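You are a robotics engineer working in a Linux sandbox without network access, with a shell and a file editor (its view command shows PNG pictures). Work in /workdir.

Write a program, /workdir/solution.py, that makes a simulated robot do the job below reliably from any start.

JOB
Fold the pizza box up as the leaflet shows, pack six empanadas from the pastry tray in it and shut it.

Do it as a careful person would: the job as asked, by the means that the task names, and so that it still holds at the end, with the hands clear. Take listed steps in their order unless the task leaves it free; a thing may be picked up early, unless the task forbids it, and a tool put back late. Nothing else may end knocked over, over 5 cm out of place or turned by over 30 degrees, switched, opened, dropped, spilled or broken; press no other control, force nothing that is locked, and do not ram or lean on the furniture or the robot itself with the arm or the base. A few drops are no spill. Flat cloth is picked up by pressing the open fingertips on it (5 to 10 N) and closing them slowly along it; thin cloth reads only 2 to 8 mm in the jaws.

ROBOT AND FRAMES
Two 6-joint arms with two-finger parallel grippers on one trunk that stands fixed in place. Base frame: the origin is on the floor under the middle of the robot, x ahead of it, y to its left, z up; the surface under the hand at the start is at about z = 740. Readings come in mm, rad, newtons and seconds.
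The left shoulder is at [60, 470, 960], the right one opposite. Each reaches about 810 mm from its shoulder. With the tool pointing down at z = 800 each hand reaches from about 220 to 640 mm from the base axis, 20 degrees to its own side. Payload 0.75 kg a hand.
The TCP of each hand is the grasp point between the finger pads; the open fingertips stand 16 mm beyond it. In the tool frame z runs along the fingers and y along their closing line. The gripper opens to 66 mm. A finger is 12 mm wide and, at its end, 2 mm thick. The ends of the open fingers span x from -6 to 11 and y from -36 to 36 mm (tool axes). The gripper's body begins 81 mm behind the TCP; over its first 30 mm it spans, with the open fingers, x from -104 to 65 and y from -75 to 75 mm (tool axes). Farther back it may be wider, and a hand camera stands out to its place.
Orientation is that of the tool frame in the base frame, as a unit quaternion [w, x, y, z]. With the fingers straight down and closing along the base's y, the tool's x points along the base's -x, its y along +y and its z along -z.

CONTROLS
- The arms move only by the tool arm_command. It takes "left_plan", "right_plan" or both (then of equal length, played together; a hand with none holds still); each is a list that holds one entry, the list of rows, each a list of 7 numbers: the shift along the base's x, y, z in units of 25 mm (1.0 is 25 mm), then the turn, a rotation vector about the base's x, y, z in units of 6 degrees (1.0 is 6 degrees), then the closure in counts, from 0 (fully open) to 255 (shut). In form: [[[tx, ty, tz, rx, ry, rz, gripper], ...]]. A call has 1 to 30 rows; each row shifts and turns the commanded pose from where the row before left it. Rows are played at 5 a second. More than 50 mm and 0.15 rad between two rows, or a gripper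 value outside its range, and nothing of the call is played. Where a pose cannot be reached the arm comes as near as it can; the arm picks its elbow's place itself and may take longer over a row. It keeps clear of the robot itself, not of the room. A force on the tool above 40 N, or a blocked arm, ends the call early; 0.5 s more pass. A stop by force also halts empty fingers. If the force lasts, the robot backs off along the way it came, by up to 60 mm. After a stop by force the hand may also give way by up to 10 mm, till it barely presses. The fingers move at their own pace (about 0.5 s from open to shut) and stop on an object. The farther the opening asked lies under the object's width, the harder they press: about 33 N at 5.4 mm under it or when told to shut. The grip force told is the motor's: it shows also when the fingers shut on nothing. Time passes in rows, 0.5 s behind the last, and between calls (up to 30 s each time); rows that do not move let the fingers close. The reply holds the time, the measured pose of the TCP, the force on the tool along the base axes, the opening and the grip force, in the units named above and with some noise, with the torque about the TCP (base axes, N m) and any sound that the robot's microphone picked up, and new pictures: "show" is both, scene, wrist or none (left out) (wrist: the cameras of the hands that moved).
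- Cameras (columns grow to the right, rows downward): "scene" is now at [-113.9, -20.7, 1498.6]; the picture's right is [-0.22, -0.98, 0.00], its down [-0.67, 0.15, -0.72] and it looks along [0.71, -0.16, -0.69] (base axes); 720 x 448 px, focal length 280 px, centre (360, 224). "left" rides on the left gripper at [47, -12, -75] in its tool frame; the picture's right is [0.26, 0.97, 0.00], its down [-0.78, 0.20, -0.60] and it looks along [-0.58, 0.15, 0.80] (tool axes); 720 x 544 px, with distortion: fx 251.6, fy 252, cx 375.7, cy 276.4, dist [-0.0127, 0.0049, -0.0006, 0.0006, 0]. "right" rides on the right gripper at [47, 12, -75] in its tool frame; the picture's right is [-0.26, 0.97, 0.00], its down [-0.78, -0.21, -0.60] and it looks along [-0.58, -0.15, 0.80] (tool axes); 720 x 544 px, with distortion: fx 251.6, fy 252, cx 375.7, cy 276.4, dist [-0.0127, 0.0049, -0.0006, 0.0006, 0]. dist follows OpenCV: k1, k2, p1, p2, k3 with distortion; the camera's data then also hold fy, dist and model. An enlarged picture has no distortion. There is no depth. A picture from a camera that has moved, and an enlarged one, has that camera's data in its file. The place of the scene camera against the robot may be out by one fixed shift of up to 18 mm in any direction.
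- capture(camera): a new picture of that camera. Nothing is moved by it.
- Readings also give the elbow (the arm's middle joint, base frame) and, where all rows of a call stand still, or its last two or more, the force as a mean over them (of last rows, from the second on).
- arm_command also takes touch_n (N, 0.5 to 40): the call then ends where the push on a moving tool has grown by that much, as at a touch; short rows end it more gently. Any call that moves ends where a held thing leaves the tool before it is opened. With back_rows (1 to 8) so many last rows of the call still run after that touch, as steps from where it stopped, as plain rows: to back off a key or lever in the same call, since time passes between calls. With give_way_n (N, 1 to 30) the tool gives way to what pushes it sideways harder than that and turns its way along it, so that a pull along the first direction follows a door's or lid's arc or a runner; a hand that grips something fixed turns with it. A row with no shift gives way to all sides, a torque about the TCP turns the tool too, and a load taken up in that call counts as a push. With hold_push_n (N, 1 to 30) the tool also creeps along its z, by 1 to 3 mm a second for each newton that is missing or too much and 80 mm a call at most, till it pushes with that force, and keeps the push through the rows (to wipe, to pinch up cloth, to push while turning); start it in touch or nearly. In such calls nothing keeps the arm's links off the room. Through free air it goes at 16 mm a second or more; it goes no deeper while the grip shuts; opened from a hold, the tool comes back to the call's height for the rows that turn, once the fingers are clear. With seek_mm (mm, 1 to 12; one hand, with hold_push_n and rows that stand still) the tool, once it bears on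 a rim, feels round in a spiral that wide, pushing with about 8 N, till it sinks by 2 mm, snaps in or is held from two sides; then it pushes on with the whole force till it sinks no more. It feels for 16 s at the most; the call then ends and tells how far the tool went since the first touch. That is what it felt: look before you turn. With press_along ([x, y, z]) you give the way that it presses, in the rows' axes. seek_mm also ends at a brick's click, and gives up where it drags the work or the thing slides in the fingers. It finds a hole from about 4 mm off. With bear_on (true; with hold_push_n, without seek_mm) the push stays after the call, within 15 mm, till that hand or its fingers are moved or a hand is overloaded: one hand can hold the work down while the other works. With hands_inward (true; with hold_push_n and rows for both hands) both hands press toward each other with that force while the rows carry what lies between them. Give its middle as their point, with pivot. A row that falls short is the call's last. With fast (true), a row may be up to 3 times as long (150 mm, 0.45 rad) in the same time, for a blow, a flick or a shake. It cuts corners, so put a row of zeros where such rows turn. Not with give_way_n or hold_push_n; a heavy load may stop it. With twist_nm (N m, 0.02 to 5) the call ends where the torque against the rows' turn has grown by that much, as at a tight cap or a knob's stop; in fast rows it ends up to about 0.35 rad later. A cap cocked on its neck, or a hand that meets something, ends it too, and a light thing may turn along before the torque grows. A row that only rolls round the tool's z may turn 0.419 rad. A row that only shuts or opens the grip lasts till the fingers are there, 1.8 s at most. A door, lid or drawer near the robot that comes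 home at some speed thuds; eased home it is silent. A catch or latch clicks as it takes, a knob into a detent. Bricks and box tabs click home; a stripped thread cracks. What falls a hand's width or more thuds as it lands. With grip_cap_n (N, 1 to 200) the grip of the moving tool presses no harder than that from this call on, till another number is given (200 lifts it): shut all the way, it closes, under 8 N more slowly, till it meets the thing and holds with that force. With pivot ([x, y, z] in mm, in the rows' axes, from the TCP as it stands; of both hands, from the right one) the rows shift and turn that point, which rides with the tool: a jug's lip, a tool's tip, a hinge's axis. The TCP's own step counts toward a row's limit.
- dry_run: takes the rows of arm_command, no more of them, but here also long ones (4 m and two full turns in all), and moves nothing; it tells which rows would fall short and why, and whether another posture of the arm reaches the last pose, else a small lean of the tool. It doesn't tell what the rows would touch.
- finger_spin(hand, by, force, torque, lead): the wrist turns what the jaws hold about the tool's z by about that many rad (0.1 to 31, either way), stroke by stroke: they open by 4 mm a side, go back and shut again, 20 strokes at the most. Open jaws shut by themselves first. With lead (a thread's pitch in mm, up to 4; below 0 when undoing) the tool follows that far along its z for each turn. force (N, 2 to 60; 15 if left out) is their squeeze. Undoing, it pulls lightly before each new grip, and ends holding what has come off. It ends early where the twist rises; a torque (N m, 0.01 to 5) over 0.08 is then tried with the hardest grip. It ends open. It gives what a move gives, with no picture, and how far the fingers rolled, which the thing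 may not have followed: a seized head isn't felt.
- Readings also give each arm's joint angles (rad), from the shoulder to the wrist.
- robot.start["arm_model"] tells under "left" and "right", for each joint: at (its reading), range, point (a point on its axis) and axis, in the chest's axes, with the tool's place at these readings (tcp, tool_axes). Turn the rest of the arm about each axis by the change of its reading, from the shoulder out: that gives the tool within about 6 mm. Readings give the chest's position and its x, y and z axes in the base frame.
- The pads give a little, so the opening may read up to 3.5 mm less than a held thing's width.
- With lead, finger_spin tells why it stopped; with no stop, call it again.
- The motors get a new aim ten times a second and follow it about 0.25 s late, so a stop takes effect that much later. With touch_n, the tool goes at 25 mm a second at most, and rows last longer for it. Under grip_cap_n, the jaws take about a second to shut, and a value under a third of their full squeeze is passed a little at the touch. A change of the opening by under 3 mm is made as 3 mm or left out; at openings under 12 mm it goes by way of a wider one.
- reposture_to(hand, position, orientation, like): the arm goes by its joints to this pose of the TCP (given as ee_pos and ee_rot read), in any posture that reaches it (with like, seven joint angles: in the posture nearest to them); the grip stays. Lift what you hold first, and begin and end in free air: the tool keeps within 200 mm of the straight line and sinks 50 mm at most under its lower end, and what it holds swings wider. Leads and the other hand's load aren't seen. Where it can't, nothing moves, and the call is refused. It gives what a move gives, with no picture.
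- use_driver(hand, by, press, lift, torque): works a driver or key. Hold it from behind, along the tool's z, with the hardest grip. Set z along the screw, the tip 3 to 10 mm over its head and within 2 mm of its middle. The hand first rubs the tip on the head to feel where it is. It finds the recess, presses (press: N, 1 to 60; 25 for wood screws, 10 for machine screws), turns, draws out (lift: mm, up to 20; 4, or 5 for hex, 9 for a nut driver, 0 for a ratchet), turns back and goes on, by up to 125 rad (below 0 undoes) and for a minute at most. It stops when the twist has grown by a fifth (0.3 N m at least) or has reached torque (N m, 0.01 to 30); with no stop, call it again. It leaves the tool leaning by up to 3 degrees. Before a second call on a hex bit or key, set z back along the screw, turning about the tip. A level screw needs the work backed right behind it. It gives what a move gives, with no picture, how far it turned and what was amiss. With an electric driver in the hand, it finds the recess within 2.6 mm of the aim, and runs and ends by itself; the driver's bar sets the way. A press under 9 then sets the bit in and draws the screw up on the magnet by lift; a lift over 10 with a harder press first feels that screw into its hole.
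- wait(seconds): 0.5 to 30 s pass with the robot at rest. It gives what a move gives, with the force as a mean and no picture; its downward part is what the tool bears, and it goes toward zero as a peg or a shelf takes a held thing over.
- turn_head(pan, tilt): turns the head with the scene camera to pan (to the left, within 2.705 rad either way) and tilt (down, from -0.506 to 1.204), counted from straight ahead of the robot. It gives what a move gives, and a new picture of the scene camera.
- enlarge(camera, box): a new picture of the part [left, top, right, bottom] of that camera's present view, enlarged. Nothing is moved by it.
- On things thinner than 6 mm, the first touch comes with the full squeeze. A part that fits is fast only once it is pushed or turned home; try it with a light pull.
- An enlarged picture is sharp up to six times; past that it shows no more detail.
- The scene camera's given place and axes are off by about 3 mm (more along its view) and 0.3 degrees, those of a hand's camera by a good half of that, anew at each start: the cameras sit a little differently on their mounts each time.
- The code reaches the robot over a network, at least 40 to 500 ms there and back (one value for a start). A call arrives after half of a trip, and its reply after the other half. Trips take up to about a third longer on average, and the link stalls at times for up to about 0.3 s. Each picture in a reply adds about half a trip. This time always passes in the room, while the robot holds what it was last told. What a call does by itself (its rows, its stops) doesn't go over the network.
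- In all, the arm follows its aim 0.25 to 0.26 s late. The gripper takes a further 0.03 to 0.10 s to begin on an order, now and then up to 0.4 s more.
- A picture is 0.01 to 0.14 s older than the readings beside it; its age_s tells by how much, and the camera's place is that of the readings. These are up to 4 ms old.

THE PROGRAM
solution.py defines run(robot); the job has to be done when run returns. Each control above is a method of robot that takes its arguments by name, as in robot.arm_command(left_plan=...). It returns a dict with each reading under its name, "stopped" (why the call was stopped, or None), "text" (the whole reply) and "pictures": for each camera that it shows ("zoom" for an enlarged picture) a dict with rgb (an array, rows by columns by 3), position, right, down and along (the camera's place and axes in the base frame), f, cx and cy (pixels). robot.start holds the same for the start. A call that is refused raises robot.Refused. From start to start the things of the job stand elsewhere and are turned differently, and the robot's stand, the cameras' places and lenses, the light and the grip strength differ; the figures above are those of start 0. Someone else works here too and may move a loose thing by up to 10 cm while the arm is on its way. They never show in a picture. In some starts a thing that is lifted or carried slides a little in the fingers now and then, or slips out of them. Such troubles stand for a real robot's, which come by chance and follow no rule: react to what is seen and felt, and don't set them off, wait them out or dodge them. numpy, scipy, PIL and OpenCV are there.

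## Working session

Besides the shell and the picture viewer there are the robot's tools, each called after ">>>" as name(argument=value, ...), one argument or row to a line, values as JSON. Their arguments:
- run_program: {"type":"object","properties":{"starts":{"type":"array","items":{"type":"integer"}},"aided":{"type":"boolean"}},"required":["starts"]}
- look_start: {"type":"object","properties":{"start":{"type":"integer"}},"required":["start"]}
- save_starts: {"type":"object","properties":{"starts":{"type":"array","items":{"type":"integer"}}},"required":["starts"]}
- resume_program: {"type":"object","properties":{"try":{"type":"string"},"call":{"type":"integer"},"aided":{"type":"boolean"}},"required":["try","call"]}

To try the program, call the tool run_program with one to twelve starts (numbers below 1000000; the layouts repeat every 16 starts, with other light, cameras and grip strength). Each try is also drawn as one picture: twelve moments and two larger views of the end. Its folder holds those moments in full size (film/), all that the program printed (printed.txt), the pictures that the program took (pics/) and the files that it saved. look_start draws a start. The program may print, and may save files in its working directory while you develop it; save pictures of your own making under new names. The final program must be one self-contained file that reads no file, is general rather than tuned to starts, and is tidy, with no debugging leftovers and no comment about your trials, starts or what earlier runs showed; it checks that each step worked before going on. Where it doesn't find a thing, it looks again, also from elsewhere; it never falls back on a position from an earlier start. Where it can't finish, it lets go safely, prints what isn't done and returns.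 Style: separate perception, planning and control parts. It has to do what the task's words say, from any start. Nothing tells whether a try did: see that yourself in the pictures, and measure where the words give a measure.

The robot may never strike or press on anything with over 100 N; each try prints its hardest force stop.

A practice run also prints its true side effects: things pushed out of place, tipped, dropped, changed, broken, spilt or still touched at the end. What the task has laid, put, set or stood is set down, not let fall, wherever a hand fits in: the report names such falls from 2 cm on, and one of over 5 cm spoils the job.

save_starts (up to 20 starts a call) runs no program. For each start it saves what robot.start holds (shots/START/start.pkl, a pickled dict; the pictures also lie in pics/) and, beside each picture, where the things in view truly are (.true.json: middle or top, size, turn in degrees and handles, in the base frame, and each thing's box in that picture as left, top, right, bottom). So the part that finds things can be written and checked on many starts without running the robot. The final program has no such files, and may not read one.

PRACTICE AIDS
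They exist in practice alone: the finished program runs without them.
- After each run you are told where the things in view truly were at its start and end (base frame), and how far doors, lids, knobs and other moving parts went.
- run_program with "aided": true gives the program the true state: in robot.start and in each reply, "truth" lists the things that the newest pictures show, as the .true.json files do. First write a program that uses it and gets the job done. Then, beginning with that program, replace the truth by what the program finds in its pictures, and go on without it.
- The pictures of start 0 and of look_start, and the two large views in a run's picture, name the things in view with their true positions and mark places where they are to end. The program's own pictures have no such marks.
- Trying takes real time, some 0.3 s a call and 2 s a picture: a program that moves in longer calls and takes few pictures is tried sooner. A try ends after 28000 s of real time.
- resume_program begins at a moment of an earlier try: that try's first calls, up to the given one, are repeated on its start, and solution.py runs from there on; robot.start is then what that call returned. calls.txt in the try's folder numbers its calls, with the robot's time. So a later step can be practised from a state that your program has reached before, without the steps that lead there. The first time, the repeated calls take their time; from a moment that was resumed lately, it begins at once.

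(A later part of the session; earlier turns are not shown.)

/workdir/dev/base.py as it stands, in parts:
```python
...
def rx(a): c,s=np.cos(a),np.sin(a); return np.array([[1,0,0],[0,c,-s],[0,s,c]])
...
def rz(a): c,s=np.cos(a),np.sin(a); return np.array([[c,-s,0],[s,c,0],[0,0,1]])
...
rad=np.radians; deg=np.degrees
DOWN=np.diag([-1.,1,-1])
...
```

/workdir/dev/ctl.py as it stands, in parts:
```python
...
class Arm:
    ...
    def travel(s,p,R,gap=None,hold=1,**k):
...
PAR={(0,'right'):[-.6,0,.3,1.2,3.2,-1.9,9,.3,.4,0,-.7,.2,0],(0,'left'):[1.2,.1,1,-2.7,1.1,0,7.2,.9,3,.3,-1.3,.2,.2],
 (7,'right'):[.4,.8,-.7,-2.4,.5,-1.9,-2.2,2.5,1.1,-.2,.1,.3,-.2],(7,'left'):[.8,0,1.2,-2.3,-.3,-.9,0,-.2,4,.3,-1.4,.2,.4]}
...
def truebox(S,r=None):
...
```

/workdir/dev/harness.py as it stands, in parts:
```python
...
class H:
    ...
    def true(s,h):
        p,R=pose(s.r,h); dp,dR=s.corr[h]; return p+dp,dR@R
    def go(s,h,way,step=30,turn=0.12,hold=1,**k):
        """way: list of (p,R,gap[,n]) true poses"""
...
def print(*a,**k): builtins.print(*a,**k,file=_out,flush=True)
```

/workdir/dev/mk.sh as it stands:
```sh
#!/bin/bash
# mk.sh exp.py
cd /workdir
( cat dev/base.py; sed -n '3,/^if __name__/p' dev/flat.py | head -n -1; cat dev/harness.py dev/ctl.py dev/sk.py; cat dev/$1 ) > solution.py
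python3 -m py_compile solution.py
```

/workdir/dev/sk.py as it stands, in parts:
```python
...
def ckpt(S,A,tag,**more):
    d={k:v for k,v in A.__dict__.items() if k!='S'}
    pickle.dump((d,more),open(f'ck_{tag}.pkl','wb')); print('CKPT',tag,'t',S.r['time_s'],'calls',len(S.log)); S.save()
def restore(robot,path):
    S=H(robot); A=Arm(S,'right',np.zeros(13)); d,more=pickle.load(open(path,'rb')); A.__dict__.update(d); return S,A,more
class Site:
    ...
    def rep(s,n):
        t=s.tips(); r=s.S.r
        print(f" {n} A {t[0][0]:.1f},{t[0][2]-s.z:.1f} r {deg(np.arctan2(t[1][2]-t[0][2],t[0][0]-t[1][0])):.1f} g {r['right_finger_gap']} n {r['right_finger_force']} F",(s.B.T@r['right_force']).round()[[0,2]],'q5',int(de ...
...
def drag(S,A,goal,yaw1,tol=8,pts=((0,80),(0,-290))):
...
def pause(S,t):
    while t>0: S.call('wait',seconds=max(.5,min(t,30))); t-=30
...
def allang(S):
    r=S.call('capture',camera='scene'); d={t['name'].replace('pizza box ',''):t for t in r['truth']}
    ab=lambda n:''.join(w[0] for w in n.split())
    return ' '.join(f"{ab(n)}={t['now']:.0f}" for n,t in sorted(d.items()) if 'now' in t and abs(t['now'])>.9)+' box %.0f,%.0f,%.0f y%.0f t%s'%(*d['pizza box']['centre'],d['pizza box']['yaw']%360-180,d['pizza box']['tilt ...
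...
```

```bash
cd /workdir; cat dev/sk.py; cat dev/harness.py; tail -5 runs/046_start3/calls.txt
```

```text
TABLE=740.
def now(S,name):
    a=[t['now'] for t in S.r['truth'] if t['name']=='pizza box '+name]
    if not a: a=[t['now'] for t in S.call('capture',camera='right')['truth'] if t['name']=='pizza box '+name]
    return a[0] if a else S.T[name]['now']
def ckpt(S,A,tag,**more):
    d={k:v for k,v in A.__dict__.items() if k!='S'}
    pickle.dump((d,more),open(f'ck_{tag}.pkl','wb')); print('CKPT',tag,'t',S.r['time_s'],'calls',len(S.log)); S.save()
def restore(robot,path):
    S=H(robot); A=Arm(S,'right',np.zeros(13)); d,more=pickle.load(open(path,'rb')); A.__dict__.update(d); return S,A,more
class Site:
    """hinge at the origin, the flap lies toward -x"""
    def __init__(s,S,A,P,ang,L,sA):
        s.S,s.A,s.P,s.ang,s.L,s.sA=S,A,P,ang,L,sA; s.z=3.; s.find()
    def find(s):
        org,yaw=truebox(s.S); B=rz(rad(yaw)); s.org=org+B@[*s.P,0]; s.B=B@rz(rad(s.ang))
    def tool(s,x,z,roll,gap,N=0,ask=None):
        R=s.B@ry(rad(roll))@rz(rad(-90*s.sA))@DOWN
        d=R@[0,s.sA*gap/2,16]; F=np.array([0,0,-N*1.])
        return s.org+s.B@[x,0,s.z+z]-d,R,gap if ask is None else ask,np.r_[F,np.cross(d,F)/1000]
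    def tips(s): return [s.B.T@(t-s.org) for t in s.A.tips()][::-s.sA]
    def rep(s,n):
        t=s.tips(); r=s.S.r
        print(f" {n} A {t[0][0]:.1f},{t[0][2]-s.z:.1f} r {deg(np.arctan2(t[1][2]-t[0][2],t[0][0]-t[1][0])):.1f} g {r['right_finger_gap']} n {r['right_finger_force']} F",(s.B.T@r['right_force']).round()[[0,2]],'q5',int(deg(s.A.q[4])),s.S.angles().split('box')[0],end='|')
    def span(s,a,phi,roll):
        p,f=rad(roll),rad(phi); return a*np.cos(p)-1.5*np.sin(p)+s.L*np.cos(f-p)+1.5*np.sin(f-p)
    def rolled(s,a,phi0,roll0,roll):
        c=s.L*np.sin(rad(phi0-roll0))+a*(np.sin(rad(roll))-np.sin(rad(roll0)))
        return roll+deg(np.arcsin(min(c/s.L,.985)))
    def at(s,a,f,r,N,over):
        if f-r<=90: g=s.span(a,f,r); return s.tool(a,0,r,g,N,max(0,g-over))
        th=rad(f-r); d=a*np.sin(rad(r))/np.sin(th); g=a*np.cos(rad(r))+d*np.cos(th)+.5
        p,R,k,W=s.tool(a,0,r,g,N*np.interp(f,[135,160],[1,.6]),max(0,g-over))
        F=np.array([0,0,.25/d*1000*np.cos(rad(f))]); arm=R@[0,-s.sA*g/2,16]
        return p,R,k,W+np.r_[F,np.cross(arm,F)/1000]
    def land(s,a,r0,g0,first=False,up=75):
        A=s.A; tool=s.tool
        if first: A.travel(*tool(a,up,r0,g0)[:3])
        else: A.go([tool(a,up,r0,g0)],hold=0)
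        A.go([tool(a,14,r0,g0)],free=True)
        for k in range(3):
            A.go([tool(a,4,r0,g0),tool(a,-3,r0,g0)],step=4,hold=1); t=s.tips()[0]; e=t[0]-a
            print(f' land {e:.1f},{t[2]-s.z:.1f} F{s.S.r["right_force"][2]:.0f}',end='')
            s.z=t[2] if t[2]>s.z-2.5 else t[2]-1
            if abs(e)<2: break
            A.bias=(A.bias[0]+s.B@[e,0,0]*.8,A.bias[1]); A.go([tool(a,14,r0,g0)],hold=0)
    def stroke(s,phi0,target,cap,N=21,rmax=45,amax=42,first=False,wait=0,up=75):
        A=s.A; tool=s.tool; r0=-2.8 if phi0<8 else -1; f0=min(phi0,88)
        a=min(amax,62-s.span(0,f0,r0)); g0=min(66,s.span(a,f0,r0)+(4 if phi0<30 else 6))
        s.land(a,r0,g0,first,up); r1=rmax
        while r1>20 and s.rolled(a,f0,r0,r1)>target: r1-=1
        A.go([tool(a,0,r0,g0,N),s.at(a,f0,r0,N,6 if phi0<50 else 2)],hold=4,grip_cap_n=cap); print(f' a={a:.0f}',end=''); s.rep('shut'); end=0
        if not s.S.r['stopped']:
            e=s.tips()[0][0]-a
            if e<-2.5:
                a+=e; A.bias=(A.bias[0],A.bias[1]); A.go([s.at(a,f0,r0,N,6 if phi0<50 else 2)],hold=2); s.rep('again')
            rs=np.linspace(r0,r1,13)[1:]; ph=np.array([s.rolled(a,f0,r0,r) for r in rs])
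            if ph[-1]-r1>52: ph+=(min(target,r1+90)-ph[-1])*np.linspace(0,1,12)**3
            way=[s.at(a,f,r,N,np.interp(r,[15,45],[8,4]) if f-r<65 else 3) for r,f in zip(rs,ph)]; end=ph[-1]
            if end>=r1+89 and a>28 and target>end: way+=[s.at(a,f,r1,N,3) for f in np.linspace(end,target,4)[1:]]; end=target
            A.go(way,hold=1); print(f' aim {end:.0f}',end=''); s.rep('roll')
        if not s.S.r['stopped']:
            pause(s.S,wait if end>=target-1 else 1.5)
            rb=r1-(20 if end<100 else 35); fb=max(end-25,0) if end<50 else end*.55; g1=min(66,s.span(a,fb,rb)+10)
            A.go([s.at(a,min(end,r1+90),r1,N,2),s.at(a,fb,rb,N,0),tool(a,0,rb,g1,N*.6),tool(a,0,rb,g1),tool(a,8,rb,g1),tool(a,8,min(rb,10),min(66,g1+8))],hold=0)
        A.go([tool(a,up,0,66)],grip_cap_n=200,show='wrist')
def chord(S,name): return now(S,name)+(.877*now(S,'inner wall') if name=='wall top' else now(S,'wall top') if name=='inner wall' else 0)
def fold(S,A,name,P,ang,L,sA,cap,goal,target,a0=None,**k):
    s=Site(S,A,P,ang,L,sA); print('---',name); phi=chord(S,name)
    for i in range(7):
        if phi>goal: break
        s.stroke(phi,target,cap,first=i==0,**(dict(k,amax=a0) if a0 and phi<9 else k)); phi=chord(S,name); o=s.org; s.find(); print(' SET',phi,'shift',(s.B.T@(s.org-o))[:2].round())
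def drag(S,A,goal,yaw1,tol=8,pts=((0,80),(0,-290))):
    for i in range(5):
        org,yaw=truebox(S); print('drag',org[:2].round(),round(yaw,1))
        P=[(org+rz(rad(yaw))@[*p,0],np.r_[goal,740]+rz(rad(yaw1))@[*p,0]) for p in pts]
        a,b=max(P,key=lambda ab:np.linalg.norm(ab[0]-ab[1]))
        if np.linalg.norm(a-b)<tol: return
        R=rz(rad(90))@DOWN; R=ry(rad(6))@R
        def tool(p,z,N=0): return p+[0,0,z]-R@[0,0,16],R,0,np.r_[0,0,-N,0,0,0]
        A.travel(*tool(a,80)[:3]); A.go([tool(a,14)],free=True); A.go([tool(a,1),tool(a,3,6)],step=5,hold=0)
        b=b+(b-a)*.05+(b-a)/np.linalg.norm(b-a)*2
        A.go([tool(b,3,6),tool(b,3),tool(b,80)],step=10,turn=.04)
def ear(S,A,name,sx,sy,over,flip,N=4,wait=5):
    org,yaw=truebox(S); B=rz(rad(yaw))@ry(rad(sx*(90-now(S,name.split()[0]+' side')))); Hh=org+rz(rad(yaw))@[126.5*sx,108.2*sy,1.5]; print('---',name)
    def tool(th,z,gap,N=0):
        Q=B@rz(rad(th*sx*sy)); return Hh+Q@[0,34*sy,z+16],Q@rz(rad(90*flip))@DOWN,gap,np.r_[0,0,-N,0,0,0]
    A.travel(*tool(0,75,26)[:3]); A.go([tool(0,60,26)],free=True); A.go([tool(0,22,26)],free=True)
    A.go([tool(0,22,0)],hold=3,grip_cap_n=15); print(S.angles())
    A.go([tool(t,22,0,N) for t in np.linspace(0,over,16)],turn=.14); print(S.angles(),S.r['right_force'])
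    S.call('wait',seconds=wait)
    A.go([tool(t,22,0) for t in np.linspace(over,over*.6,6)]+[tool(over*.6,22,22)],turn=.14,hold=1,grip_cap_n=200); A.go([tool(over*.6,75,22)],show='wrist'); print(S.angles())
def rejoin(robot,path):
    S,A,m=restore(robot,path); h=A.h
    A.q=A.q_read(); A.cmd=fk(h,A.q-SAG*gravity(h,A.q)); A.goal=A.true(); A.bias=(np.zeros(3),np.eye(3)); A.gap=S.r[h+'_finger_gap']; A.W=np.zeros(6); A.load=np.zeros(6)
    return S,A,m
def pause(S,t):
    while t>0: S.call('wait',seconds=max(.5,min(t,30))); t-=30
def u2(a): return np.array([-np.cos(rad(a)),np.sin(rad(a))])
def allang(S):
    r=S.call('capture',camera='scene'); d={t['name'].replace('pizza box ',''):t for t in r['truth']}
    ab=lambda n:''.join(w[0] for w in n.split())
    return ' '.join(f"{ab(n)}={t['now']:.0f}" for n,t in sorted(d.items()) if 'now' in t and abs(t['now'])>.9)+' box %.0f,%.0f,%.0f y%.0f t%s'%(*d['pizza box']['centre'],d['pizza box']['yaw']%360-180,d['pizza box']['tilt'])
def srep(s,n):
    t=s.tips(); r=s.S.r
    print(n,'A',t[0][[0,2]].round(1),'B',t[1][[0,2]].round(1),'g',r['right_finger_gap'],'n',r['right_finger_force'],'F',(s.B.T@r['right_force']).round()[[0,2]],allang(s.S))
def apex(th): return np.array([0,1.5])+49.3*u2(th)
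def raise_front(S,A,dbg=True):
    s=Site(S,A,(0,111.6),-90,52,-1); s.z=0; th0=now(S,'front wall'); ps0=chord(S,'wall top')
    def st(th,ps,gap,N=0,a=20,ask=None):
        o=th+ps; P=apex(th)+a*u2(o)+gap/2*u2(o+90); return s.tool(P[0],P[1],o-90,gap,N,ask)
    A.travel(*st(th0,ps0,22,a=100)[:3]); A.go([st(th0,ps0,22,a=66)],free=True); A.go([st(th0,ps0,22)],free=True,show='wrist'); srep(s,'in')
    A.go([st(th0,ps0,3,ask=0)],hold=4,grip_cap_n=30); srep(s,'grip')
    for th,ps,N in ((20,max(ps0,50),2),(45,60,2),(68,68,4),(80,64,12),(92,55,16)):
        A.go([st(th,ps,3,N,ask=0)],step=6,show='wrist'); srep(s,(th,ps))
    pause(S,8); srep(s,'held')
    A.go([st(75,55,3,4,ask=0),st(52,46,3,0,ask=0),st(52,46,22)],grip_cap_n=200); A.go([st(52,46,22,a=80)],show='wrist'); srep(s,'out')
def lock_front(S,A):
    s=Site(S,A,(0,111.6),-90,52,-1); s.z=0; th0=now(S,'front wall'); ps0=chord(S,'wall top')
    def st(th,top,inn,roll,gap,N,dx=0,lift=0,a=37):
        o=th+top+inn; H2=apex(th)+6.6*u2(th+top); face=roll+110
        if o<face: P=H2+47*u2(o)+1.5*u2(o-90)-17*u2(face)
        else: P=H2+(a-6.6)*u2(o)+1.5*u2(o-90)
        if o<200: P=P-2*u2(roll+180)
        if gap is None: gap=P[0]+1.5
        return s.tool(P[0]+dx-lift*.6,P[1]+lift,roll,gap,N)
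    A.travel(*st(th0,ps0,0,35,46,0,lift=50)[:3]); A.go([st(th0,ps0,0,35,46,0,lift=12)],free=True,show='wrist'); srep(s,'hover')
    for k in ((th0,ps0,0,35,46,0),(56,62,0,35,46,4,2),(68,68,0,35,46,5,4),(80,68,2,30,46,6,6),(91,68,4,15,46,6,8),(91,82,10,0,46,6,8),(91,85,30,0,None,6,8),(91,86,55,0,None,6,8),(90,88,78,0,None,6,8),(90,90,90,0,None,6,8)):
        A.go([st(*k)],step=5,show='wrist',grip_cap_n=25); srep(s,k[:3])
        if S.r['stopped']: break
    else:
        p,R,g,W=st(*k); A.go([(p,R,0,W)],hold=3,show='wrist'); srep(s,'shut')
    p,R=A.goal; A.go([(p,R,max(30,A.gap))],hold=2); A.go([(p+[0,0,90],R,66)],show='wrist'); srep(s,'up')
def lock2(S,A,a=30):
    s=Site(S,A,(0,111.6),-90,52,-1); s.z=0; th0=now(S,'front wall'); t0=now(S,'wall top'); i0=now(S,'inner wall')
    def st(th,top,inn,roll,gap,N,dx=0,lift=0):
        o=th+top+inn; H2=apex(th)+6.6*u2(th+top); P=H2+a*u2(o)+1.5*u2(o-90)
        if o<200: P=P-1*u2(roll+180)
        if gap is None: gap=P[0]+1.5
        return s.tool(P[0]+dx-lift*.3,P[1]+lift,roll,gap,N)
    A.travel(*st(th0,t0,i0,-10,50,0,lift=50)[:3]); A.go([st(th0,t0,i0,-10,50,0,lift=12)],free=True,show='wrist'); srep(s,'hover')
    for k in ((th0,t0,i0,-10,50,0),(58,3,96,-10,50,3,2),(70,4,97,-10,50,5,4),(82,5,97,-8,48,6,6),(91,5,97,-5,42,6,8),(91,8,120,0,None,6,8),(91,20,130,0,None,8,8),(91,50,115,0,None,8,8),(90,75,100,0,None,8,8),(90,90,90,0,None,8,8)):
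        A.go([st(*k)],step=5,show='wrist',grip_cap_n=30); srep(s,k[:3])
        if S.r['stopped']: break
    else:
        p,R,g,W=st(*k); A.go([(p,R,0,W)],hold=3,show='wrist'); srep(s,'shut')
    p,R=A.goal; A.go([(p,R,max(30,A.gap))],hold=2); A.go([(p+[0,0,90],R,66)],show='wrist'); srep(s,'up')
def lock3(S,A,a=30):
    s=Site(S,A,(0,111.6),-90,52,-1); s.z=0; th0=now(S,'front wall'); t0=now(S,'wall top'); i0=now(S,'inner wall')
    def st(th,top,inn,roll,gap,N,dx=0,lift=0):
        o=th+top+inn; H2=apex(th)+6.6*u2(th+top); P=H2+a*u2(o)+1.5*u2(o-90)
        if o<200: P=P-1*u2(roll+180)
        if gap is None: gap=P[0]+1.5
        return s.tool(P[0]+dx-lift*.3,P[1]+lift,roll,gap,N)
    A.travel(*st(th0,t0,i0,-10,50,0,lift=50)[:3]); A.go([st(th0,t0,i0,-10,50,0,lift=12)],free=True)
    A.go([st(*k) for k in ((th0,t0,i0,-10,50,0),(58,3,96,-10,50,3,2),(70,4,97,-10,50,5,4),(82,5,97,-8,48,6,6))],step=5); srep(s,'82')
    A.go([st(*k) for k in ((91,5,97,-5,42,6,8),(91,8,120,0,None,6,7))],step=5,grip_cap_n=40); srep(s,'120')
    if S.r['stopped']: return
    A.go([st(*k) for k in ((91,20,130,0,None,8,6),(91,50,115,0,None,8,5),(90,75,100,0,None,8,5),(90,90,90,0,None,8,5))],step=5); srep(s,'down')
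    p,R,g,W=st(90,90,90,0,None,8,5); A.go([(p,R,0,W)],hold=3); srep(s,'shut')
    tA=s.tips()[0]; xB=tA[0]-8.5; l=51-tA[2]
    for ro in (0,6,12,18,24,30):
        g=(8.5+l*np.sin(rad(ro)))/np.cos(rad(ro)); z=51-l*np.cos(rad(ro))-g*np.sin(rad(ro))
        A.go([s.tool(xB+8.5,z,ro,g,20,0)],step=5,show='wrist'); srep(s,ro)
    A.go([s.tool(xB+8.5,z,0,20)],grip_cap_n=200,hold=2); srep(s,'open')
    p,R=A.goal; A.go([(p,R,40)],hold=1); A.go([(p+[0,0,90],R,66)],show='wrist'); srep(s,'up')
def wall_last(S,A,a=5,N=21):
    s=Site(S,A,(0,111.6),-90,52,-1); f0=now(S,'front wall'); r0=-1; s.z=5
    g0=66; s.land(a,r0,g0,True,110)
    A.go([s.tool(a,0,r0,g0,N)],hold=1); srep(s,'landed')
    A.go([s.tool(a,0,r0,g0,N)]+[s.at(a,f0,r0,N,2)],hold=4,grip_cap_n=25); srep(s,'shut')
    way=[s.at(a,min(89,s.rolled(a,f0,r0,r)),r,N,3) for r in np.linspace(r0,38,10)[1:]]
    A.go(way); srep(s,'up')
    for r in (28,18,8,0):
        A.go([s.at(a,90,r,N,5)],show='wrist'); srep(s,r)
    pause(S,8); srep(s,'held')
    A.go([s.tool(a,0,0,50,N),s.tool(a,0,0,60)],grip_cap_n=200); srep(s,'open'); A.go([s.tool(a+10,110,0,66)],show='wrist'); srep(s,'out')
def lock4(S,A,e=26):
    s=Site(S,A,(0,111.6),-90,52,-1); s.z=0; th0=now(S,'front wall'); ps0=chord(S,'wall top'); a=53.6-e
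    def st(th,top,inn,roll,gap,N,dx=0,lift=0,a=a):
        o=th+top+inn; H2=apex(th)+6.6*u2(th+top); face=roll+110
        if o<face: P=H2+47*u2(o)+1.5*u2(o-90)-e*u2(face)
        else: P=H2+(a-6.6)*u2(o)+1.5*u2(o-90)
        if o<200: P=P-2*u2(roll+180)
        if gap is None: gap=P[0]+1.5
        return s.tool(P[0]+dx-lift*.6,P[1]+lift,roll,gap,N)
    A.travel(*st(th0,ps0,0,35,46,0,lift=50)[:3]); A.go([st(th0,ps0,0,35,46,0,lift=12)],free=True,show='wrist'); srep(s,'hover')
    for k in ((th0,ps0,0,35,46,0),(54,66,0,35,46,3,2),(66,72,0,35,46,4,4),(80,72,2,30,46,6,6),(91,72,4,15,46,6,8),(91,88,8,0,46,8,8),(91,92,30,0,None,10,8),(91,92,55,0,None,8,7),(90,92,76,0,None,8,6),(90,90,90,0,None,8,6)):
        A.go([st(*k)],step=5,show='wrist',grip_cap_n=30); srep(s,k[:3])
        if S.r['stopped']: break
    else:
        p,R,g,W=st(*k); A.go([(p,R,0,W)],hold=3,show='wrist'); srep(s,'shut')
    p,R=A.goal; A.go([(p,R,max(30,A.gap))],hold=2); A.go([(p+[0,0,90],R,66)],show='wrist'); srep(s,'up')
PAR[3,'left']=[0.84,-0.14,-0.08,-1.93,-3.01,-2.71,-8.89,-0.65,-0.8,-0.01,-0.02,0.04,-0.04]
def front_tool(org,B,X,sA,finger,x,z,roll,gap,F=(0,0),tilt=0,ask=None):
    """finger +1 inner, -1 outer; x inward of the front hinge"""
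    Bs=B@rz(rad(-90)); R=B@ry(rad(tilt))@rz(rad(-90))@ry(rad(roll))@rz(rad(-90*sA))@DOWN
    d=R@[0,sA*finger*gap/2,16]; f=Bs@[F[0],0,F[1]]
    return org+B@[X,111.6-x,z]-d,R,gap if ask is None else ask,np.r_[f,np.cross(d,f)/1000]
def frep(S,arms,org,B,n):
    out=[n]
    for A in arms:
        t=[B.T@(t-org) for t in A.tips()]; t.sort(key=lambda p:p[1]); F=B.T@S.r[A.h+'_force']
        out+=[A.h[0].upper(),' '.join(f'{111.6-p[1]:.1f},{p[2]:.1f}' for p in t),f'X{t[0][0]:.0f} F{F[1]:.0f},{F[2]:.0f} n{S.r[A.h+"_finger_force"]:.0f}']
    print(*out,allang(S))
def two_hand(S,A,L):
    org,yaw=truebox(S); B=rz(rad(yaw)); rep=lambda n:frep(S,(A,L),org,B,n)
    Rt=lambda *a,**k:front_tool(org,B,75,-1,1,*a,tilt=8,**k); Lt=lambda *a,**k:front_tool(org,B,-75,1,-1,*a,tilt=-15,**k)
    def onstrip(th,t,i,a,off=0):
        o=th+t+i; return apex(th)+6.6*u2(th+t)+(a-6.6)*u2(o)+(1.5+off)*u2(o-90)
    def Lw(th,t,i,F,a=31,off=0):
        o=th+t+i; P=onstrip(th,t,i,a,off) if o>54 else onstrip(th,t,i,53.6)-(53.6-a)*u2(54)+off*u2(-36)
        return Lt(*P,np.interp(o,[60,140,180],[-36,-40,-45]),np.interp(o,[130,165],[66,8]),F*u2(o+90))
    A.travel(*Rt(150,80,10,0)[:3]); truebox(S); t0=now(S,'wall top'); A.go([Rt(150,16,10,0)],free=True); A.go([Rt(150,3,10,0),Rt(150,3,10,0,(0,-16))],step=5)
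    p,R=L.true(); L.travel(p+[0,-60,30],rz(rad(-90))@DOWN); L.travel(*Lt(-110,130,-25,66)[:3]); L.go([Lw(0,t0,0,0,a=80,off=8)],free=True)
    L.go([Lw(0,t0,0,0,a=50,off=5)],free=True); L.go([Lw(0,t0,0,0,a=33,off=4)],free=True,show='wrist'); rep('under')
    for k in ((0,t0+6,0,0),(6,50,0,2),(15,60,0,5),(28,62,0,5),(42,62,0,5),(58,62,0,5),(72,62,0,5),(84,62,0,5,32),(92,64,0,6,34),(92,78,0,7,36),(91,90,0,8,37),(91,92,15,13,37)):
        L.go([Lw(*k)],step=8,show='wrist' if k[0] in (42,92,91) else None,free=k[0]<80); rep((k[:3],onstrip(*k[:3],k[4] if len(k)>4 else 31).round()))
        if S.r['stopped']: return
    ckpt(S,A,'held',L={k:v for k,v in L.__dict__.items() if k!='S'})
    A.go([Rt(150,3,10,0),Rt(150,90,10,0)],hold=0); A.go([Rt(40,85,-8,50)],free=True,show='both'); rep('over')
    def Rw(i,F,gap=None,off=0,roll=0,ask=None):
        P=onstrip(90,90,i,37,off); g=gap or (P[0]+1.5)/np.cos(rad(roll)); return Rt(*P,roll,g,F*u2(270+i)*[0,1],ask=ask)
    for k in (Rw(15,0,50,3,-5),Rw(25,8),Rw(40,8)):
        A.go([k],step=6,show='wrist'); rep('R')
    L.go([Lw(91,92,15,0,37,10),Lt(-20,100,-40,8),Lt(-110,160,-25,8)]); rep('L off')
    for k in (Rw(55,7),Rw(72,5),Rw(90,5),Rw(90,5,ask=0)):
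        A.go([k],step=6,show='wrist',grip_cap_n=30,hold=2); rep('R')
    p,R=A.goal; A.go([(p,R,30)],hold=2); A.go([(p+[0,0,90],R,66)],show='both'); rep('up')
def proj(c,P):
    P=np.asarray(P,float); d=P-c['position']
    x=d@c['right']/(d@c['along']); y=d@c['down']/(d@c['along'])
    if 'dist' in c:
        k1,k2,p1,p2,k3=c['dist']; r2=x*x+y*y
        s=1+k1*r2+k2*r2**2+k3*r2**3
        x,y=x*s+2*p1*x*y+p2*(r2+2*x*x), y*s+p1*(r2+2*y*y)+2*p2*x*y
    return np.stack([c['f']*x+c['cx'],c.get('fy',c['f'])*y+c['cy']],-1)
def counts(gap): return float(np.clip(255*(1-gap/66.),0,255))
class H:
    def __init__(s,robot):
        s.robot=robot; s.r=robot.start; s.log=[]
        s.cmd={h:pose(s.r,h) for h in SIGN}; s.gap={h:66. for h in SIGN}
        s.corr={h:(np.zeros(3),np.eye(3)) for h in SIGN}; s.T={}; s.upd(s.r)
    def upd(s,r):
        for t in r.get('truth',[]): s.T[t['name'].replace('pizza box ','')]=t
    def call(s,name='arm_command',**k):
        r=getattr(s.robot,name)(**k)
        if 'right_ee_pos' in r: s.r=r
        s.upd(r); s.log.append((name,k,{a:b for a,b in r.items() if a!='pictures'},{a:{x:y for x,y in b.items() if x!='rgb'} for a,b in r['pictures'].items()}))
        if r.get('stopped'): print('STOP',r['stopped'].split('):')[-1][:45],end='')
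        for l in r['text'].split('\n'):
            if 'out of reach' in l or 'heard' in l: print('   !!',l[:150])
        return r
    def save(s): pickle.dump(s.log,open('log.pkl','wb'))
    def true(s,h):
        p,R=pose(s.r,h); dp,dR=s.corr[h]; return p+dp,dR@R
    def go(s,h,way,step=30,turn=0.12,hold=1,**k):
        """way: list of (p,R,gap[,n]) true poses"""
        dp,dR=s.corr[h]; rows=[]; p0,R0=s.cmd[h]; g0=s.gap[h]
        for w in way:
            p,R,g=w[:3]; p=np.asarray(p,float)-dp; R=dR.T@R
            rr=rows_between(p0,R0,p,R,0,step,turn,w[3] if len(w)>3 else None)
            rows+=[r[:6]+[counts(g0+(g-g0)*(i+1)/len(rr))] for i,r in enumerate(rr)]; p0,R0,g0=p,R,g
        rows+=[[0]*6+[counts(g0)]]*hold
        show=k.pop('show',None)
        for i in range(0,len(rows),30):
            kk=dict(k); 
            if show and i+30>=len(rows): kk['show']=show
            r=s.call(**{h+'_plan':[rows[i:i+30]]},**kk)
            if r['stopped']: s.cmd[h]=pose(r,h); s.gap[h]=g0; return r
        s.cmd[h]=(p0,R0); s.gap[h]=g0
        return r
    def box(s):
        t=s.T['pizza box']; c=np.array(t['centre']); c[2]=740
        return c,t['yaw']+180
    def calib(s,h,org=None,yaw=None):
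        c=s.call('capture',camera=h)['pictures'][h]
        if org is None: org,yaw=s.box()
        x,res,*_=fit(c,org,yaw); p,R=pose(s.r,h)
        s.corr[h]=(c['position']+x[:3]+mat(x[3:])@(p-c['position'])-p,mat(x[3:]))
        print('calib',s.corr[h][0],deg(x[3:]),len(res),np.median(abs(res)).round(2))
    def angles(s,r=None):
        r=r or s.r
        ab=lambda n:''.join(w[0] for w in n.split()[2:])
        return ' '.join(f"{ab(t['name'])}={t['now']:.1f}" for t in r.get('truth',[]) if 'now' in t and s.changed(t))+' '+' '.join(f"box{t['centre']},{t['yaw']},t{t['tilt']}" for t in r.get('truth',[]) if t['name']=='pizza box')
    def changed(s,t):
        s.seen=getattr(s,'seen',{}); c=abs(s.seen.get(t['name'],0)-t['now'])>.9
        if c: s.seen[t['name']]=t['now']
        return c
    def zoom(s,P,half=80):
        c=s.robot.start['pictures']['scene'] if 'scene' in s.robot.start['pictures'] else s.scene
        u=proj(c,np.array(P,float)); w=half*c['f']/((np.array(P)-c['position'])@c['along'])
        return s.call('enlarge',camera='scene',box=[int(u[0]-1.6*w),int(u[1]-w),int(u[0]+1.6*w),int(u[1]+w)])
import builtins
_out=open('out.txt','w')
def print(*a,**k): builtins.print(*a,**k,file=_out,flush=True)
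473 885.1 s wait
474 888.5 s arm_command
475 889.9 s arm_command
476 890.0 s capture
477 890.1 s capture
```

```bash
cd /workdir; cat dev/e26.py dev/e28.py dev/e29.py dev/e30.py dev/e32.py dev/e33.py dev/e34.py; cat dev/flat.py; ls runs/046_start3 runs/046_start3/film
```

```text
def run(robot):
    S=H(robot); A=Arm(S,'right',np.zeros(13)); org,yaw=truebox(S)
    calibrate(A,org,yaw)
    drag(S,A,np.array([420,-340]),0)
    fold(S,A,'left side',(126.5,60),180,49.5,1,11,85,144,wait=15)
    drag(S,A,np.array([445,-340]),0)
    fold(S,A,'right side',(-126.5,10),0,49.5,-1,12,85,144,wait=15)
    ckpt(S,A,'sides')
    ear(S,A,'right front ear',-1,1,152,1)
    ear(S,A,'right back ear',-1,-1,152,-1)
    drag(S,A,np.array([410,-370]),0)
    ear(S,A,'left back ear',1,-1,152,1)
    ear(S,A,'left front ear',1,1,152,-1)
    ckpt(S,A,'ears')
    fold(S,A,'inner wall',(0,167.5),-90,47,-1,12,84,146,a0=2.5,wait=8)
    ckpt(S,A,'top')
    if now(S,'wall top')>30: return
    fold(S,A,'front wall',(0,111.6),-90,57.5,-1,12,47,89,wait=8,up=105,amax=14)
    ckpt(S,A,'front')
    lock3(S,A)
    ckpt(S,A,'lock')
def run(robot):
    S=H(robot); L=Arm(S,'left',np.zeros(13)); org,yaw=truebox(S)
    views=[((-40,230,170),-30,0,180),((-70,200,110),-50,-15,200),((-70,130,110),-50,-10,190),((-90,170,140),-45,0,240),((-20,220,130),-45,-10,270),((-60,150,90),-55,-10,190)]
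    p,R=L.true(); L.travel(p+[0,-60,30],rz(rad(-90))@DOWN)
    calibrate(L,org,yaw,views)
    print(L.q)
    S.save()
def run(robot):
    S,A,_=rejoin(robot,'/workdir/runs/036_start3/ck_ears.pkl'); L=Arm(S,'left',PAR[3,'left'])
    drag(S,A,np.array([392,-295]),0)
    fold(S,A,'wall top',(0,160.9),-90,53.6,-1,12,33,85,wait=2)
    ckpt(S,A,'top')
    two_hand(S,A,L)
    ckpt(S,A,'lock')
def run(robot):
    S,A,_=rejoin(robot,'/workdir/runs/040_start3/ck_moved.pkl'); L=Arm(S,'left',PAR[3,'left'])
    two_hand(S,A,L)
    ckpt(S,A,'lock')
def run(robot):
    S,A,m=restore(robot,'/workdir/runs/042_start3/ck_held.pkl'); L=Arm(S,'left',PAR[3,'left']); L.__dict__.update(m['L'])
    org,yaw=truebox(S); B=rz(rad(yaw)); rep=lambda n:frep(S,(A,),org,B,n)
    Rt=lambda *a,**k:front_tool(org,B,75,-1,1,*a,tilt=8,**k)
    A.go([Rt(150,3,10,0),Rt(150,90,10,0)],hold=0); A.go([Rt(41,85,0,56)],free=True); A.go([Rt(41,56,0,56)],free=True)
    A.go([Rt(x,z,0,g,(0,-N)) for x,z,g,N in ((41,42,56,4),(40,36,54,10),(38,30,50,12),(35,24,45,10))],step=6); rep('R')
    A.go([Rt(33,22,0,36,(0,-7))],step=6,grip_cap_n=200); rep('B')
    p,R=L.goal; L.go([(p+[0,0,60],R,L.gap),(p+[0,120,110],R,L.gap)]); rep('L off')
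    for x,z,g,N in ((30,15,32,9),(26,11,28,11),(23,9,25,11),(23,9,25,11)):
        A.go([Rt(x,z,0,g,(0,-N),ask=max(0,g-3))],step=6,hold=2); rep('R')
    A.go([Rt(22,9,0,23,(0,-10),ask=0)],hold=4,show='wrist'); rep('shut')
    pause(S,8); rep('wait')
    for ro in (-8,-16,-8,0,-10,-20,0):
        g=S.r['right_finger_gap']
        A.go([Rt(g*np.cos(rad(ro))-1.5,8-g*np.sin(rad(ro)),ro,g,(0,-6),ask=0)],hold=4,show='wrist'); rep(ro)
    p,R=A.goal; A.go([(p,R,30)],hold=2); A.go([(p+[0,0,90],R,66)],show='both'); rep('up')
    ckpt(S,A,'lock',L={k:v for k,v in L.__dict__.items() if k!='S'})
def run(robot):
    S,A,m=restore(robot,'/workdir/runs/044_start3/ck_lock.pkl')
    org,yaw=truebox(S); B=rz(rad(yaw)); rep=lambda n:frep(S,(A,),org,B,n)
    Rt=lambda *a,**k:front_tool(org,B,30,-1,1,*a,**k)
    A.go([Rt(20,75,0,30)],free=True); A.go([Rt(20,18,0,30)],free=True); A.go([Rt(20,6,0,30)],free=True); rep('in')
    A.go([Rt(11,6,0,12,(0,-2),ask=0)],hold=5,show='wrist'); rep('shut')
    pause(S,5); rep('wait')
    for ro in (-8,0,-8,0):
        g=S.r['right_finger_gap']
        A.go([Rt(g*np.cos(rad(ro))-1.5,6-g*np.sin(rad(ro)),ro,g,(0,-3),ask=0)],hold=4,show='wrist'); rep(ro)
    p,R=A.goal; A.go([(p,R,30)],hold=2); A.go([(p+[0,0,75],R,30)],show='wrist'); rep('up')
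    org,yaw=truebox(S); B=rz(rad(yaw))
    A.go([Rt(5,70,0,0)],free=True); A.go([Rt(5,60,0,0)],free=True)
    for N in (8,14,20,26):
        A.go([Rt(5,53,0,0,(0,-N))],hold=4,show='wrist'); rep(N)
    A.go([Rt(5,53,0,0),Rt(5,110,0,66)],show='both'); rep('up')
    ckpt(S,A,'lock',**m)
def run(robot):
    S,A,m=restore(robot,'/workdir/runs/045_start3/ck_lock.pkl')
    drag(S,A,np.array([425,-335]),0,pts=((0,50),(0,-290)))
    fold(S,A,'left lid wing',(122,-330),180,40.3,-1,11,88,158,wait=12,amax=46)
    ckpt(S,A,'w1',**m)
    fold(S,A,'right lid wing',(-122,-330),0,40.3,1,11,88,158,wait=12,amax=46)
    ckpt(S,A,'w2',**m)
    fold(S,A,'lid flap',(0,-374),90,41.2,1,11,95,166,wait=15,amax=46)
    print(allang(S))
    ckpt(S,A,'flap',**m)
from util import *
from base import *
from scipy.ndimage import map_coordinates
from scipy.optimize import least_squares
# half outline (X>0), from front to back
HALF=[(0,214.5),(55,214.5),(57,217.4),(86,217.4),(88,214.3),(121.7,214.3),(124.4,167.5),(124.4,161),(128.7,161),(128.7,111.6),(130.5,108),(130.5,167.9),(164.2,167.9),(174.1,147.7),(174.1,108),(176,108),(176,-108),(174.1,-108),(174.1,-144.4),(164.2,-163.2),(130.6,-163.2),(130.6,-108),(127.6,-111.6),(127.6,-161),(123,-161),(123,-167),(132,-173),(147,-185.5),(162.3,-210),(162.3,-353),(123,-367.5),(123,-374),(116.5,-374),(105,-415.2),(0,-415.2)]
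SLOT=[(53,102.5),(53,107),(90,107),(90,102.5)]
def segs(HALF=HALF,SLOT=SLOT):
    S=[]
    H=np.array(HALF,float); Q=np.array(SLOT+SLOT[:1],float)
    for P,sg,off in ((H,1,0),(Q,-1,100)):
        for i in range(len(P)-1):
            a,b=P[i],P[i+1]; t=(b-a)/np.linalg.norm(b-a); n=sg*np.array([-t[1],t[0]])
            for m in (1,-1): S.append((off+i,a*[m,1],b*[m,1],n*[m,1]))
    return S
def samples(S,step=4):
    P=[];N=[];I=[]
    for i,a,b,n in S:
        L=np.linalg.norm(b-a)
        if L<8: continue
        for t in np.linspace(2/L,1-2/L,max(2,int(L/step))): P.append(a+t*(b-a));N.append(n);I.append((i,t))
    P=np.c_[P,np.full(len(P),3.)];N=np.c_[N,np.zeros(len(N))]
    return P,N,np.array(I)
def moved(c,x):
    d=dict(c); R=mat(x[3:6]); d['position']=c['position']+x[:3]
    for k in ('right','down','along'): d[k]=R@c[k]
    return d
def darkmask(rgb):
    g=rgb.max(2); m=(g<85).astype(np.uint8)
    m=cv2.morphologyEx(m,cv2.MORPH_OPEN,np.ones((9,9),np.uint8))
    return cv2.dilate(m,np.ones((9,9),np.uint8))>0
def fit(c,org,yaw,S=None,ranges=(30,20,10,5,3,3),x=None):
    P,N,I=samples(S or segs()); Rb=rz(rad(yaw)); Pw=P@Rb.T+[org[0],org[1],740]; Nw=N@Rb.T
    rgb=c['rgb'].astype(float); B=rgb[...,2]; h,w=B.shape; mask=darkmask(c['rgb'])
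    x=np.zeros(6) if x is None else x
    for rg in ranges:
        d=moved(c,x); u=proj(d,Pw); T=np.cross(Nw,[0,0,1]); t=proj(d,Pw+T*.5)-u; t/=np.linalg.norm(t,axis=1)[:,None]
        n=np.c_[t[:,1],-t[:,0]]; sc=np.sum((proj(d,Pw+Nw)-u)*n,1); n*=np.sign(sc)[:,None]; sc=abs(sc)
        ok=((Pw-d['position'])@d['along']>20)&(u[:,0]>3)&(u[:,0]<w-4)&(u[:,1]>3)&(u[:,1]<h-4)
        inner=(I[:,0]>=100)|np.isin(I[:,0],[8,10,20,22])
        if rg>10: ok&=~inner
        s=np.arange(-rg-1,rg+1.01,.5); q=u[:,None]+s[None,:,None]*n[:,None]
        pr=map_coordinates(B,[q[...,1],q[...,0]],order=1,mode='nearest'); mk=map_coordinates(mask.astype(float),[q[...,1],q[...,0]],order=0,cval=1)
        g=pr[:,:-2]-pr[:,2:]; g[mk[:,1:-1]>0]=0; ss=s[1:-1]
        k=np.argmax(g[:,1:-1],1)+1; r=np.arange(len(k)); g0,g1,g2=g[r,k-1],g[r,k],g[r,k+1]
        off=ss[k]+.5*.5*(g0-g2)/np.minimum(g0-2*g1+g2,-1e-6); ok&=(g1>18)&(g0>0)&(g2>0)
        tgt=u+off[:,None]*n
        f=lambda x:np.r_[np.sum((proj(moved(c,x),Pw[ok])-tgt[ok])*n[ok],1),x[:3]/30,x[3:]/0.2]
        x=least_squares(f,x,loss='cauchy',f_scale=max(.5,rg/6),x_scale=[1,1,1,.005,.005,.005]).x
    res=-f(x)[:-6]
    return x,res,I[ok],sc[ok],tgt[ok]
if __name__=='__main__':
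    import glob,sys
    log=pickle.load(open('runs/003_start0/log.pkl','rb'))[28:]
    fs=sorted(glob.glob('runs/003_start0/pics/*right.png'))[1:]
    al=[]
    for f,(k,r,_) in zip(fs,log):
        c=load(f); x,res,I,sc,t=fit(c,(444.9,-273),21.24)
        p,R=pose(r,'right'); dp=c['position']+x[:3]+mat(x[3:])@(p-c['position'])-p
        print(f[-13:],'dTCP',dp,'drot',deg(x[3:]),'tool',deg(R.T@x[3:]),len(res),round(np.median(abs(res)),2),qof(r,'right'))
        al.append(np.c_[I,res/sc,sc])
    al=np.vstack(al)
    for i in np.unique(al[:,0]):
        a=al[(al[:,0]==i)&(al[:,3]>.6)]
        if len(a)>4: print(int(i),len(a),np.median(a[a[:,1]<.5,2]).round(2),np.median(a[a[:,1]>=.5,2]).round(2),end=' | ')
runs/046_start3:
calls.txt
ck_flap.pkl
ck_w1.pkl
ck_w2.pkl
film
film.png
log.pkl
out.txt
pics
printed.txt
solution.py

runs/046_start3/film:
00_578s.png
01_613s.png
02_624s.png
03_633s.png
04_671s.png
05_700s.png
06_742s.png
07_777s.png
08_807s.png
09_843s.png
10_890s.png
11_890s.png
```

View /workdir/runs/046_start3/film/11_890s.png

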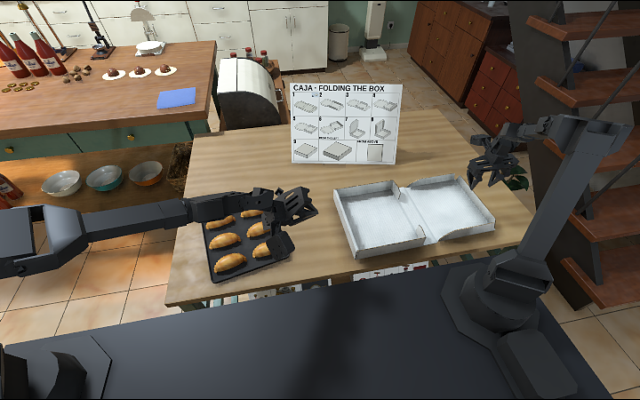

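```bash
cd /workdir; tail -c 1500 runs/046_start3/out.txt; cat runs/046_start3/printed.txt | tail -20 | cut -c1-400; ls runs/046_start3/pics | tail -5; ls *.png v | head -50
```

```text
4.2 shift [8. 0.]
 land -0.9,1.5 F21 a=28 shut A 19.8,-1.1 r -0.1 g 57.1 n 2.3 F [-8. 26.] q5 27 rlw=-0.1 | again A 12.4,-1.6 r 0.0 g 49.5 n 4.6 F [-2. 26.] q5 27  | aim 135 roll A 13.7,-0.7 r 45.9 g 10.8 n 0.1 F [-8. 22.] q5 81 rlw=12.5 | SET 12.5 shift [10. -2.]
 land -0.4,-1.3 F9 a=22 shut A 21.1,-0.1 r -1.2 g 63.7 n 11.1 F [-1. 18.] q5 27  | aim 85 roll A 18.6,1.2 r 45.2 g 44.7 n 8.8 F [-7. 23.] q5 82 rlw=84.5 | SET 44.0 shift [ 1. -0.]
 land -3.1,0.0 F13 land -1.7,-0.4 F16 a=32 shut A 30.2,0.4 r -0.3 g 57.6 n 3.9 F [-2. 18.] q5 28 rlw=45.1 | aim 158 roll A 29.5,1.1 r 45.4 g 10.2 n 0.1 F [-11.  22.] q5 84 rlw=158.7 | SET 95.5 shift [ 5. -3.]
CKPT w2 t 806.8 calls 94
--- lid flap
 land 0.7,-0.7 F5 a=21 shut A 20.1,-0.6 r -2.4 g 61.0 n 11.7 F [-6. 17.] q5 49 rlw=95.5 | aim 71 roll A 20.3,0.9 r 44.5 g 45.3 n 0.0 F [-2. 16.] q5 45  | SET 0.0 shift [-3.  2.]
 land -1.6,-0.3 F8 a=21 shut A 18.5,-0.3 r -2.3 g 58.6 n 5.1 F [-5. 20.] q5 49  | aim 70 roll A 18.5,0.8 r 45.0 g 45.2 n 0.1 F [-2. 18.] q5 45 lf=21.4 | SET 21.4 shift [0. 1.]
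 land -0.9,-0.1 F9 a=23 shut A 22.1,-0.3 r -0.7 g 58.4 n 6.0 F [-3. 21.] q5 47  | aim 135 roll A 22.8,1.1 r 45.4 g 20.4 n 0.0 F [-5. 18.] q5 45 lf=123.6 | SET 74.3 shift [ 3. -0.]
 land 1.9,0.2 F10 a=46 shut A 47.8,-0.3 r -0.7 g 56.6 n 1.1 F [-1. 22.] q5 45 lf=74.3 | aim 166 roll A 45.4,1.0 r 44.9 g 9.8 n 0.0 F [-0. 16.] q5 47 lf=167.5 | SET 100.9 shift [1. 4.]
fw=89 iw=86 llw=95 lf=101 rlw=96 wt=93 box 415,-324,742 y2 t0
CKPT flap t 889.9 calls 132
530_right.png
531_scene.json
531_scene.png
532_scene.json
532_scene.png
v:
leaf.png
r.png
s.png
scenes0.png
scenes1.pngls: cannot access '*.png': No such file or directory
```

View /workdir/v/leaf.png

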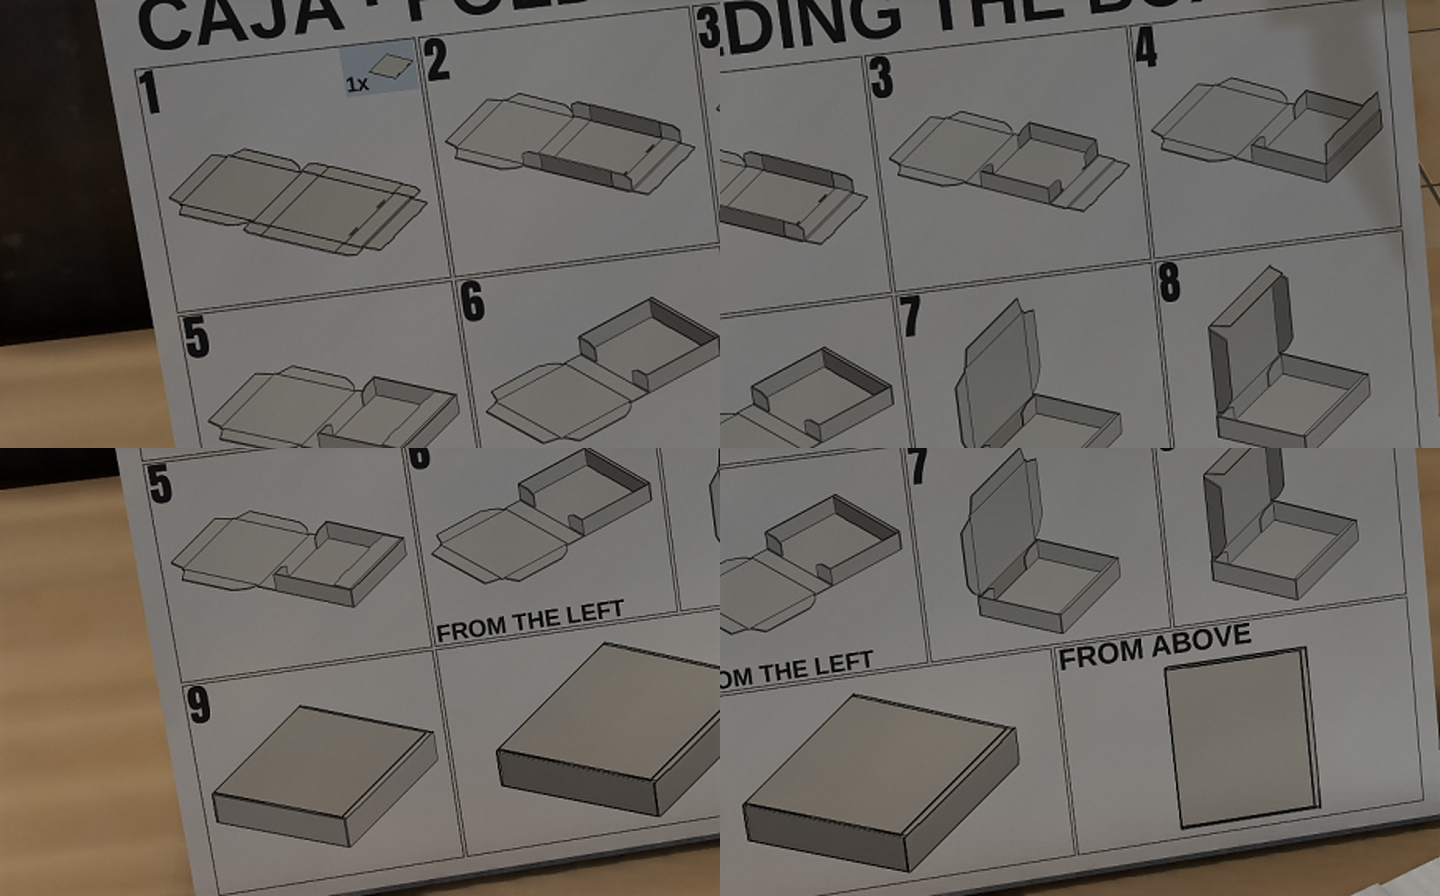

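```bash
cd /workdir; cat >> dev/sk.py <<'E'
def both(robot,path):
    S,A,m=restore(robot,path); L=Arm(S,'left',PAR[3,'left']); L.__dict__.update(m['L']); return S,A,L
def ck2(S,A,L,tag): ckpt(S,A,tag,L={k:v for k,v in L.__dict__.items() if k!='S'})
def brep(S,arms,org,B,n):
    out=[n]
    for A in arms:
        p,R=A.true(); out+=[A.h[0].upper(),(B.T@(p+16*R[:,2]-org)).round(),'F',(B.T@S.r[A.h+'_force']).round(),'g',S.r[A.h+'_finger_gap']]
    print(*out,allang(S))
E
cat > dev/e35.py <<'E'
def run(robot):
    S,A,L=both(robot,'/workdir/runs/046_start3/ck_flap.pkl')
    p,R=L.goal; L.travel(np.array([330,60,960.]),rz(rad(-90))@DOWN,30)
    drag(S,A,np.array([430,-215]),0,pts=((0,30),(0,-290)))
    org,yaw=truebox(S); B=rz(rad(yaw)); rep=lambda n:brep(S,(A,L),org,B,n)
    RL=B@rx(rad(-33))@rz(rad(-90))@DOWN
    def Lt(z,g,N=0,back=0): return org+B@[-126.5,40,z]-(16+back)*RL[:,2],RL,g,np.r_[0,0,-N,0,0,0]
    L.travel(*Lt(30,36,back=90)[:3]); L.go([Lt(30,36,back=45)],free=True); L.go([Lt(30,36)],free=True,show='wrist'); L.go([Lt(30,36)],free=True); rep('L at')
    L.go([Lt(30,0)],hold=5,grip_cap_n=25); L.go([Lt(30,0,10)]); rep('L holds')
    def Rt(phi,g,up=0,s=150):
        Q=B@rx(rad(-phi)); R=B@rx(rad(-phi*.42))@rz(rad(90))@DOWN
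        return org+B@[0,-111.6,1.5]+Q@[-120,-49.3-s,24]-(8+up)*R[:,2],R,g
    A.travel(*Rt(0,26,80)); A.go([Rt(0,26,35)],free=True); A.go([Rt(0,26)],free=True); A.go([Rt(0,0)],hold=5,grip_cap_n=8,show='wrist'); rep('R holds')
    for a,b in ((0,12),(12,24),(24,40),(40,56),(56,72)):
        A.go([Rt(f,0) for f in np.linspace(a,b,4)[1:]],step=12,show='both' if b==72 else None); rep(b)
        if S.r['stopped']: break
    pause(S,5)
    A.go([Rt(f,0) for f in np.linspace(72,42,6)[1:]]); rep('back')
    A.go([Rt(42,26)],hold=2,grip_cap_n=200); A.go([Rt(42,26,70)],show='both'); rep('off')
    ck2(S,A,L,'back')
E
bash dev/mk.sh e35.py
```

```text
(no output)
```

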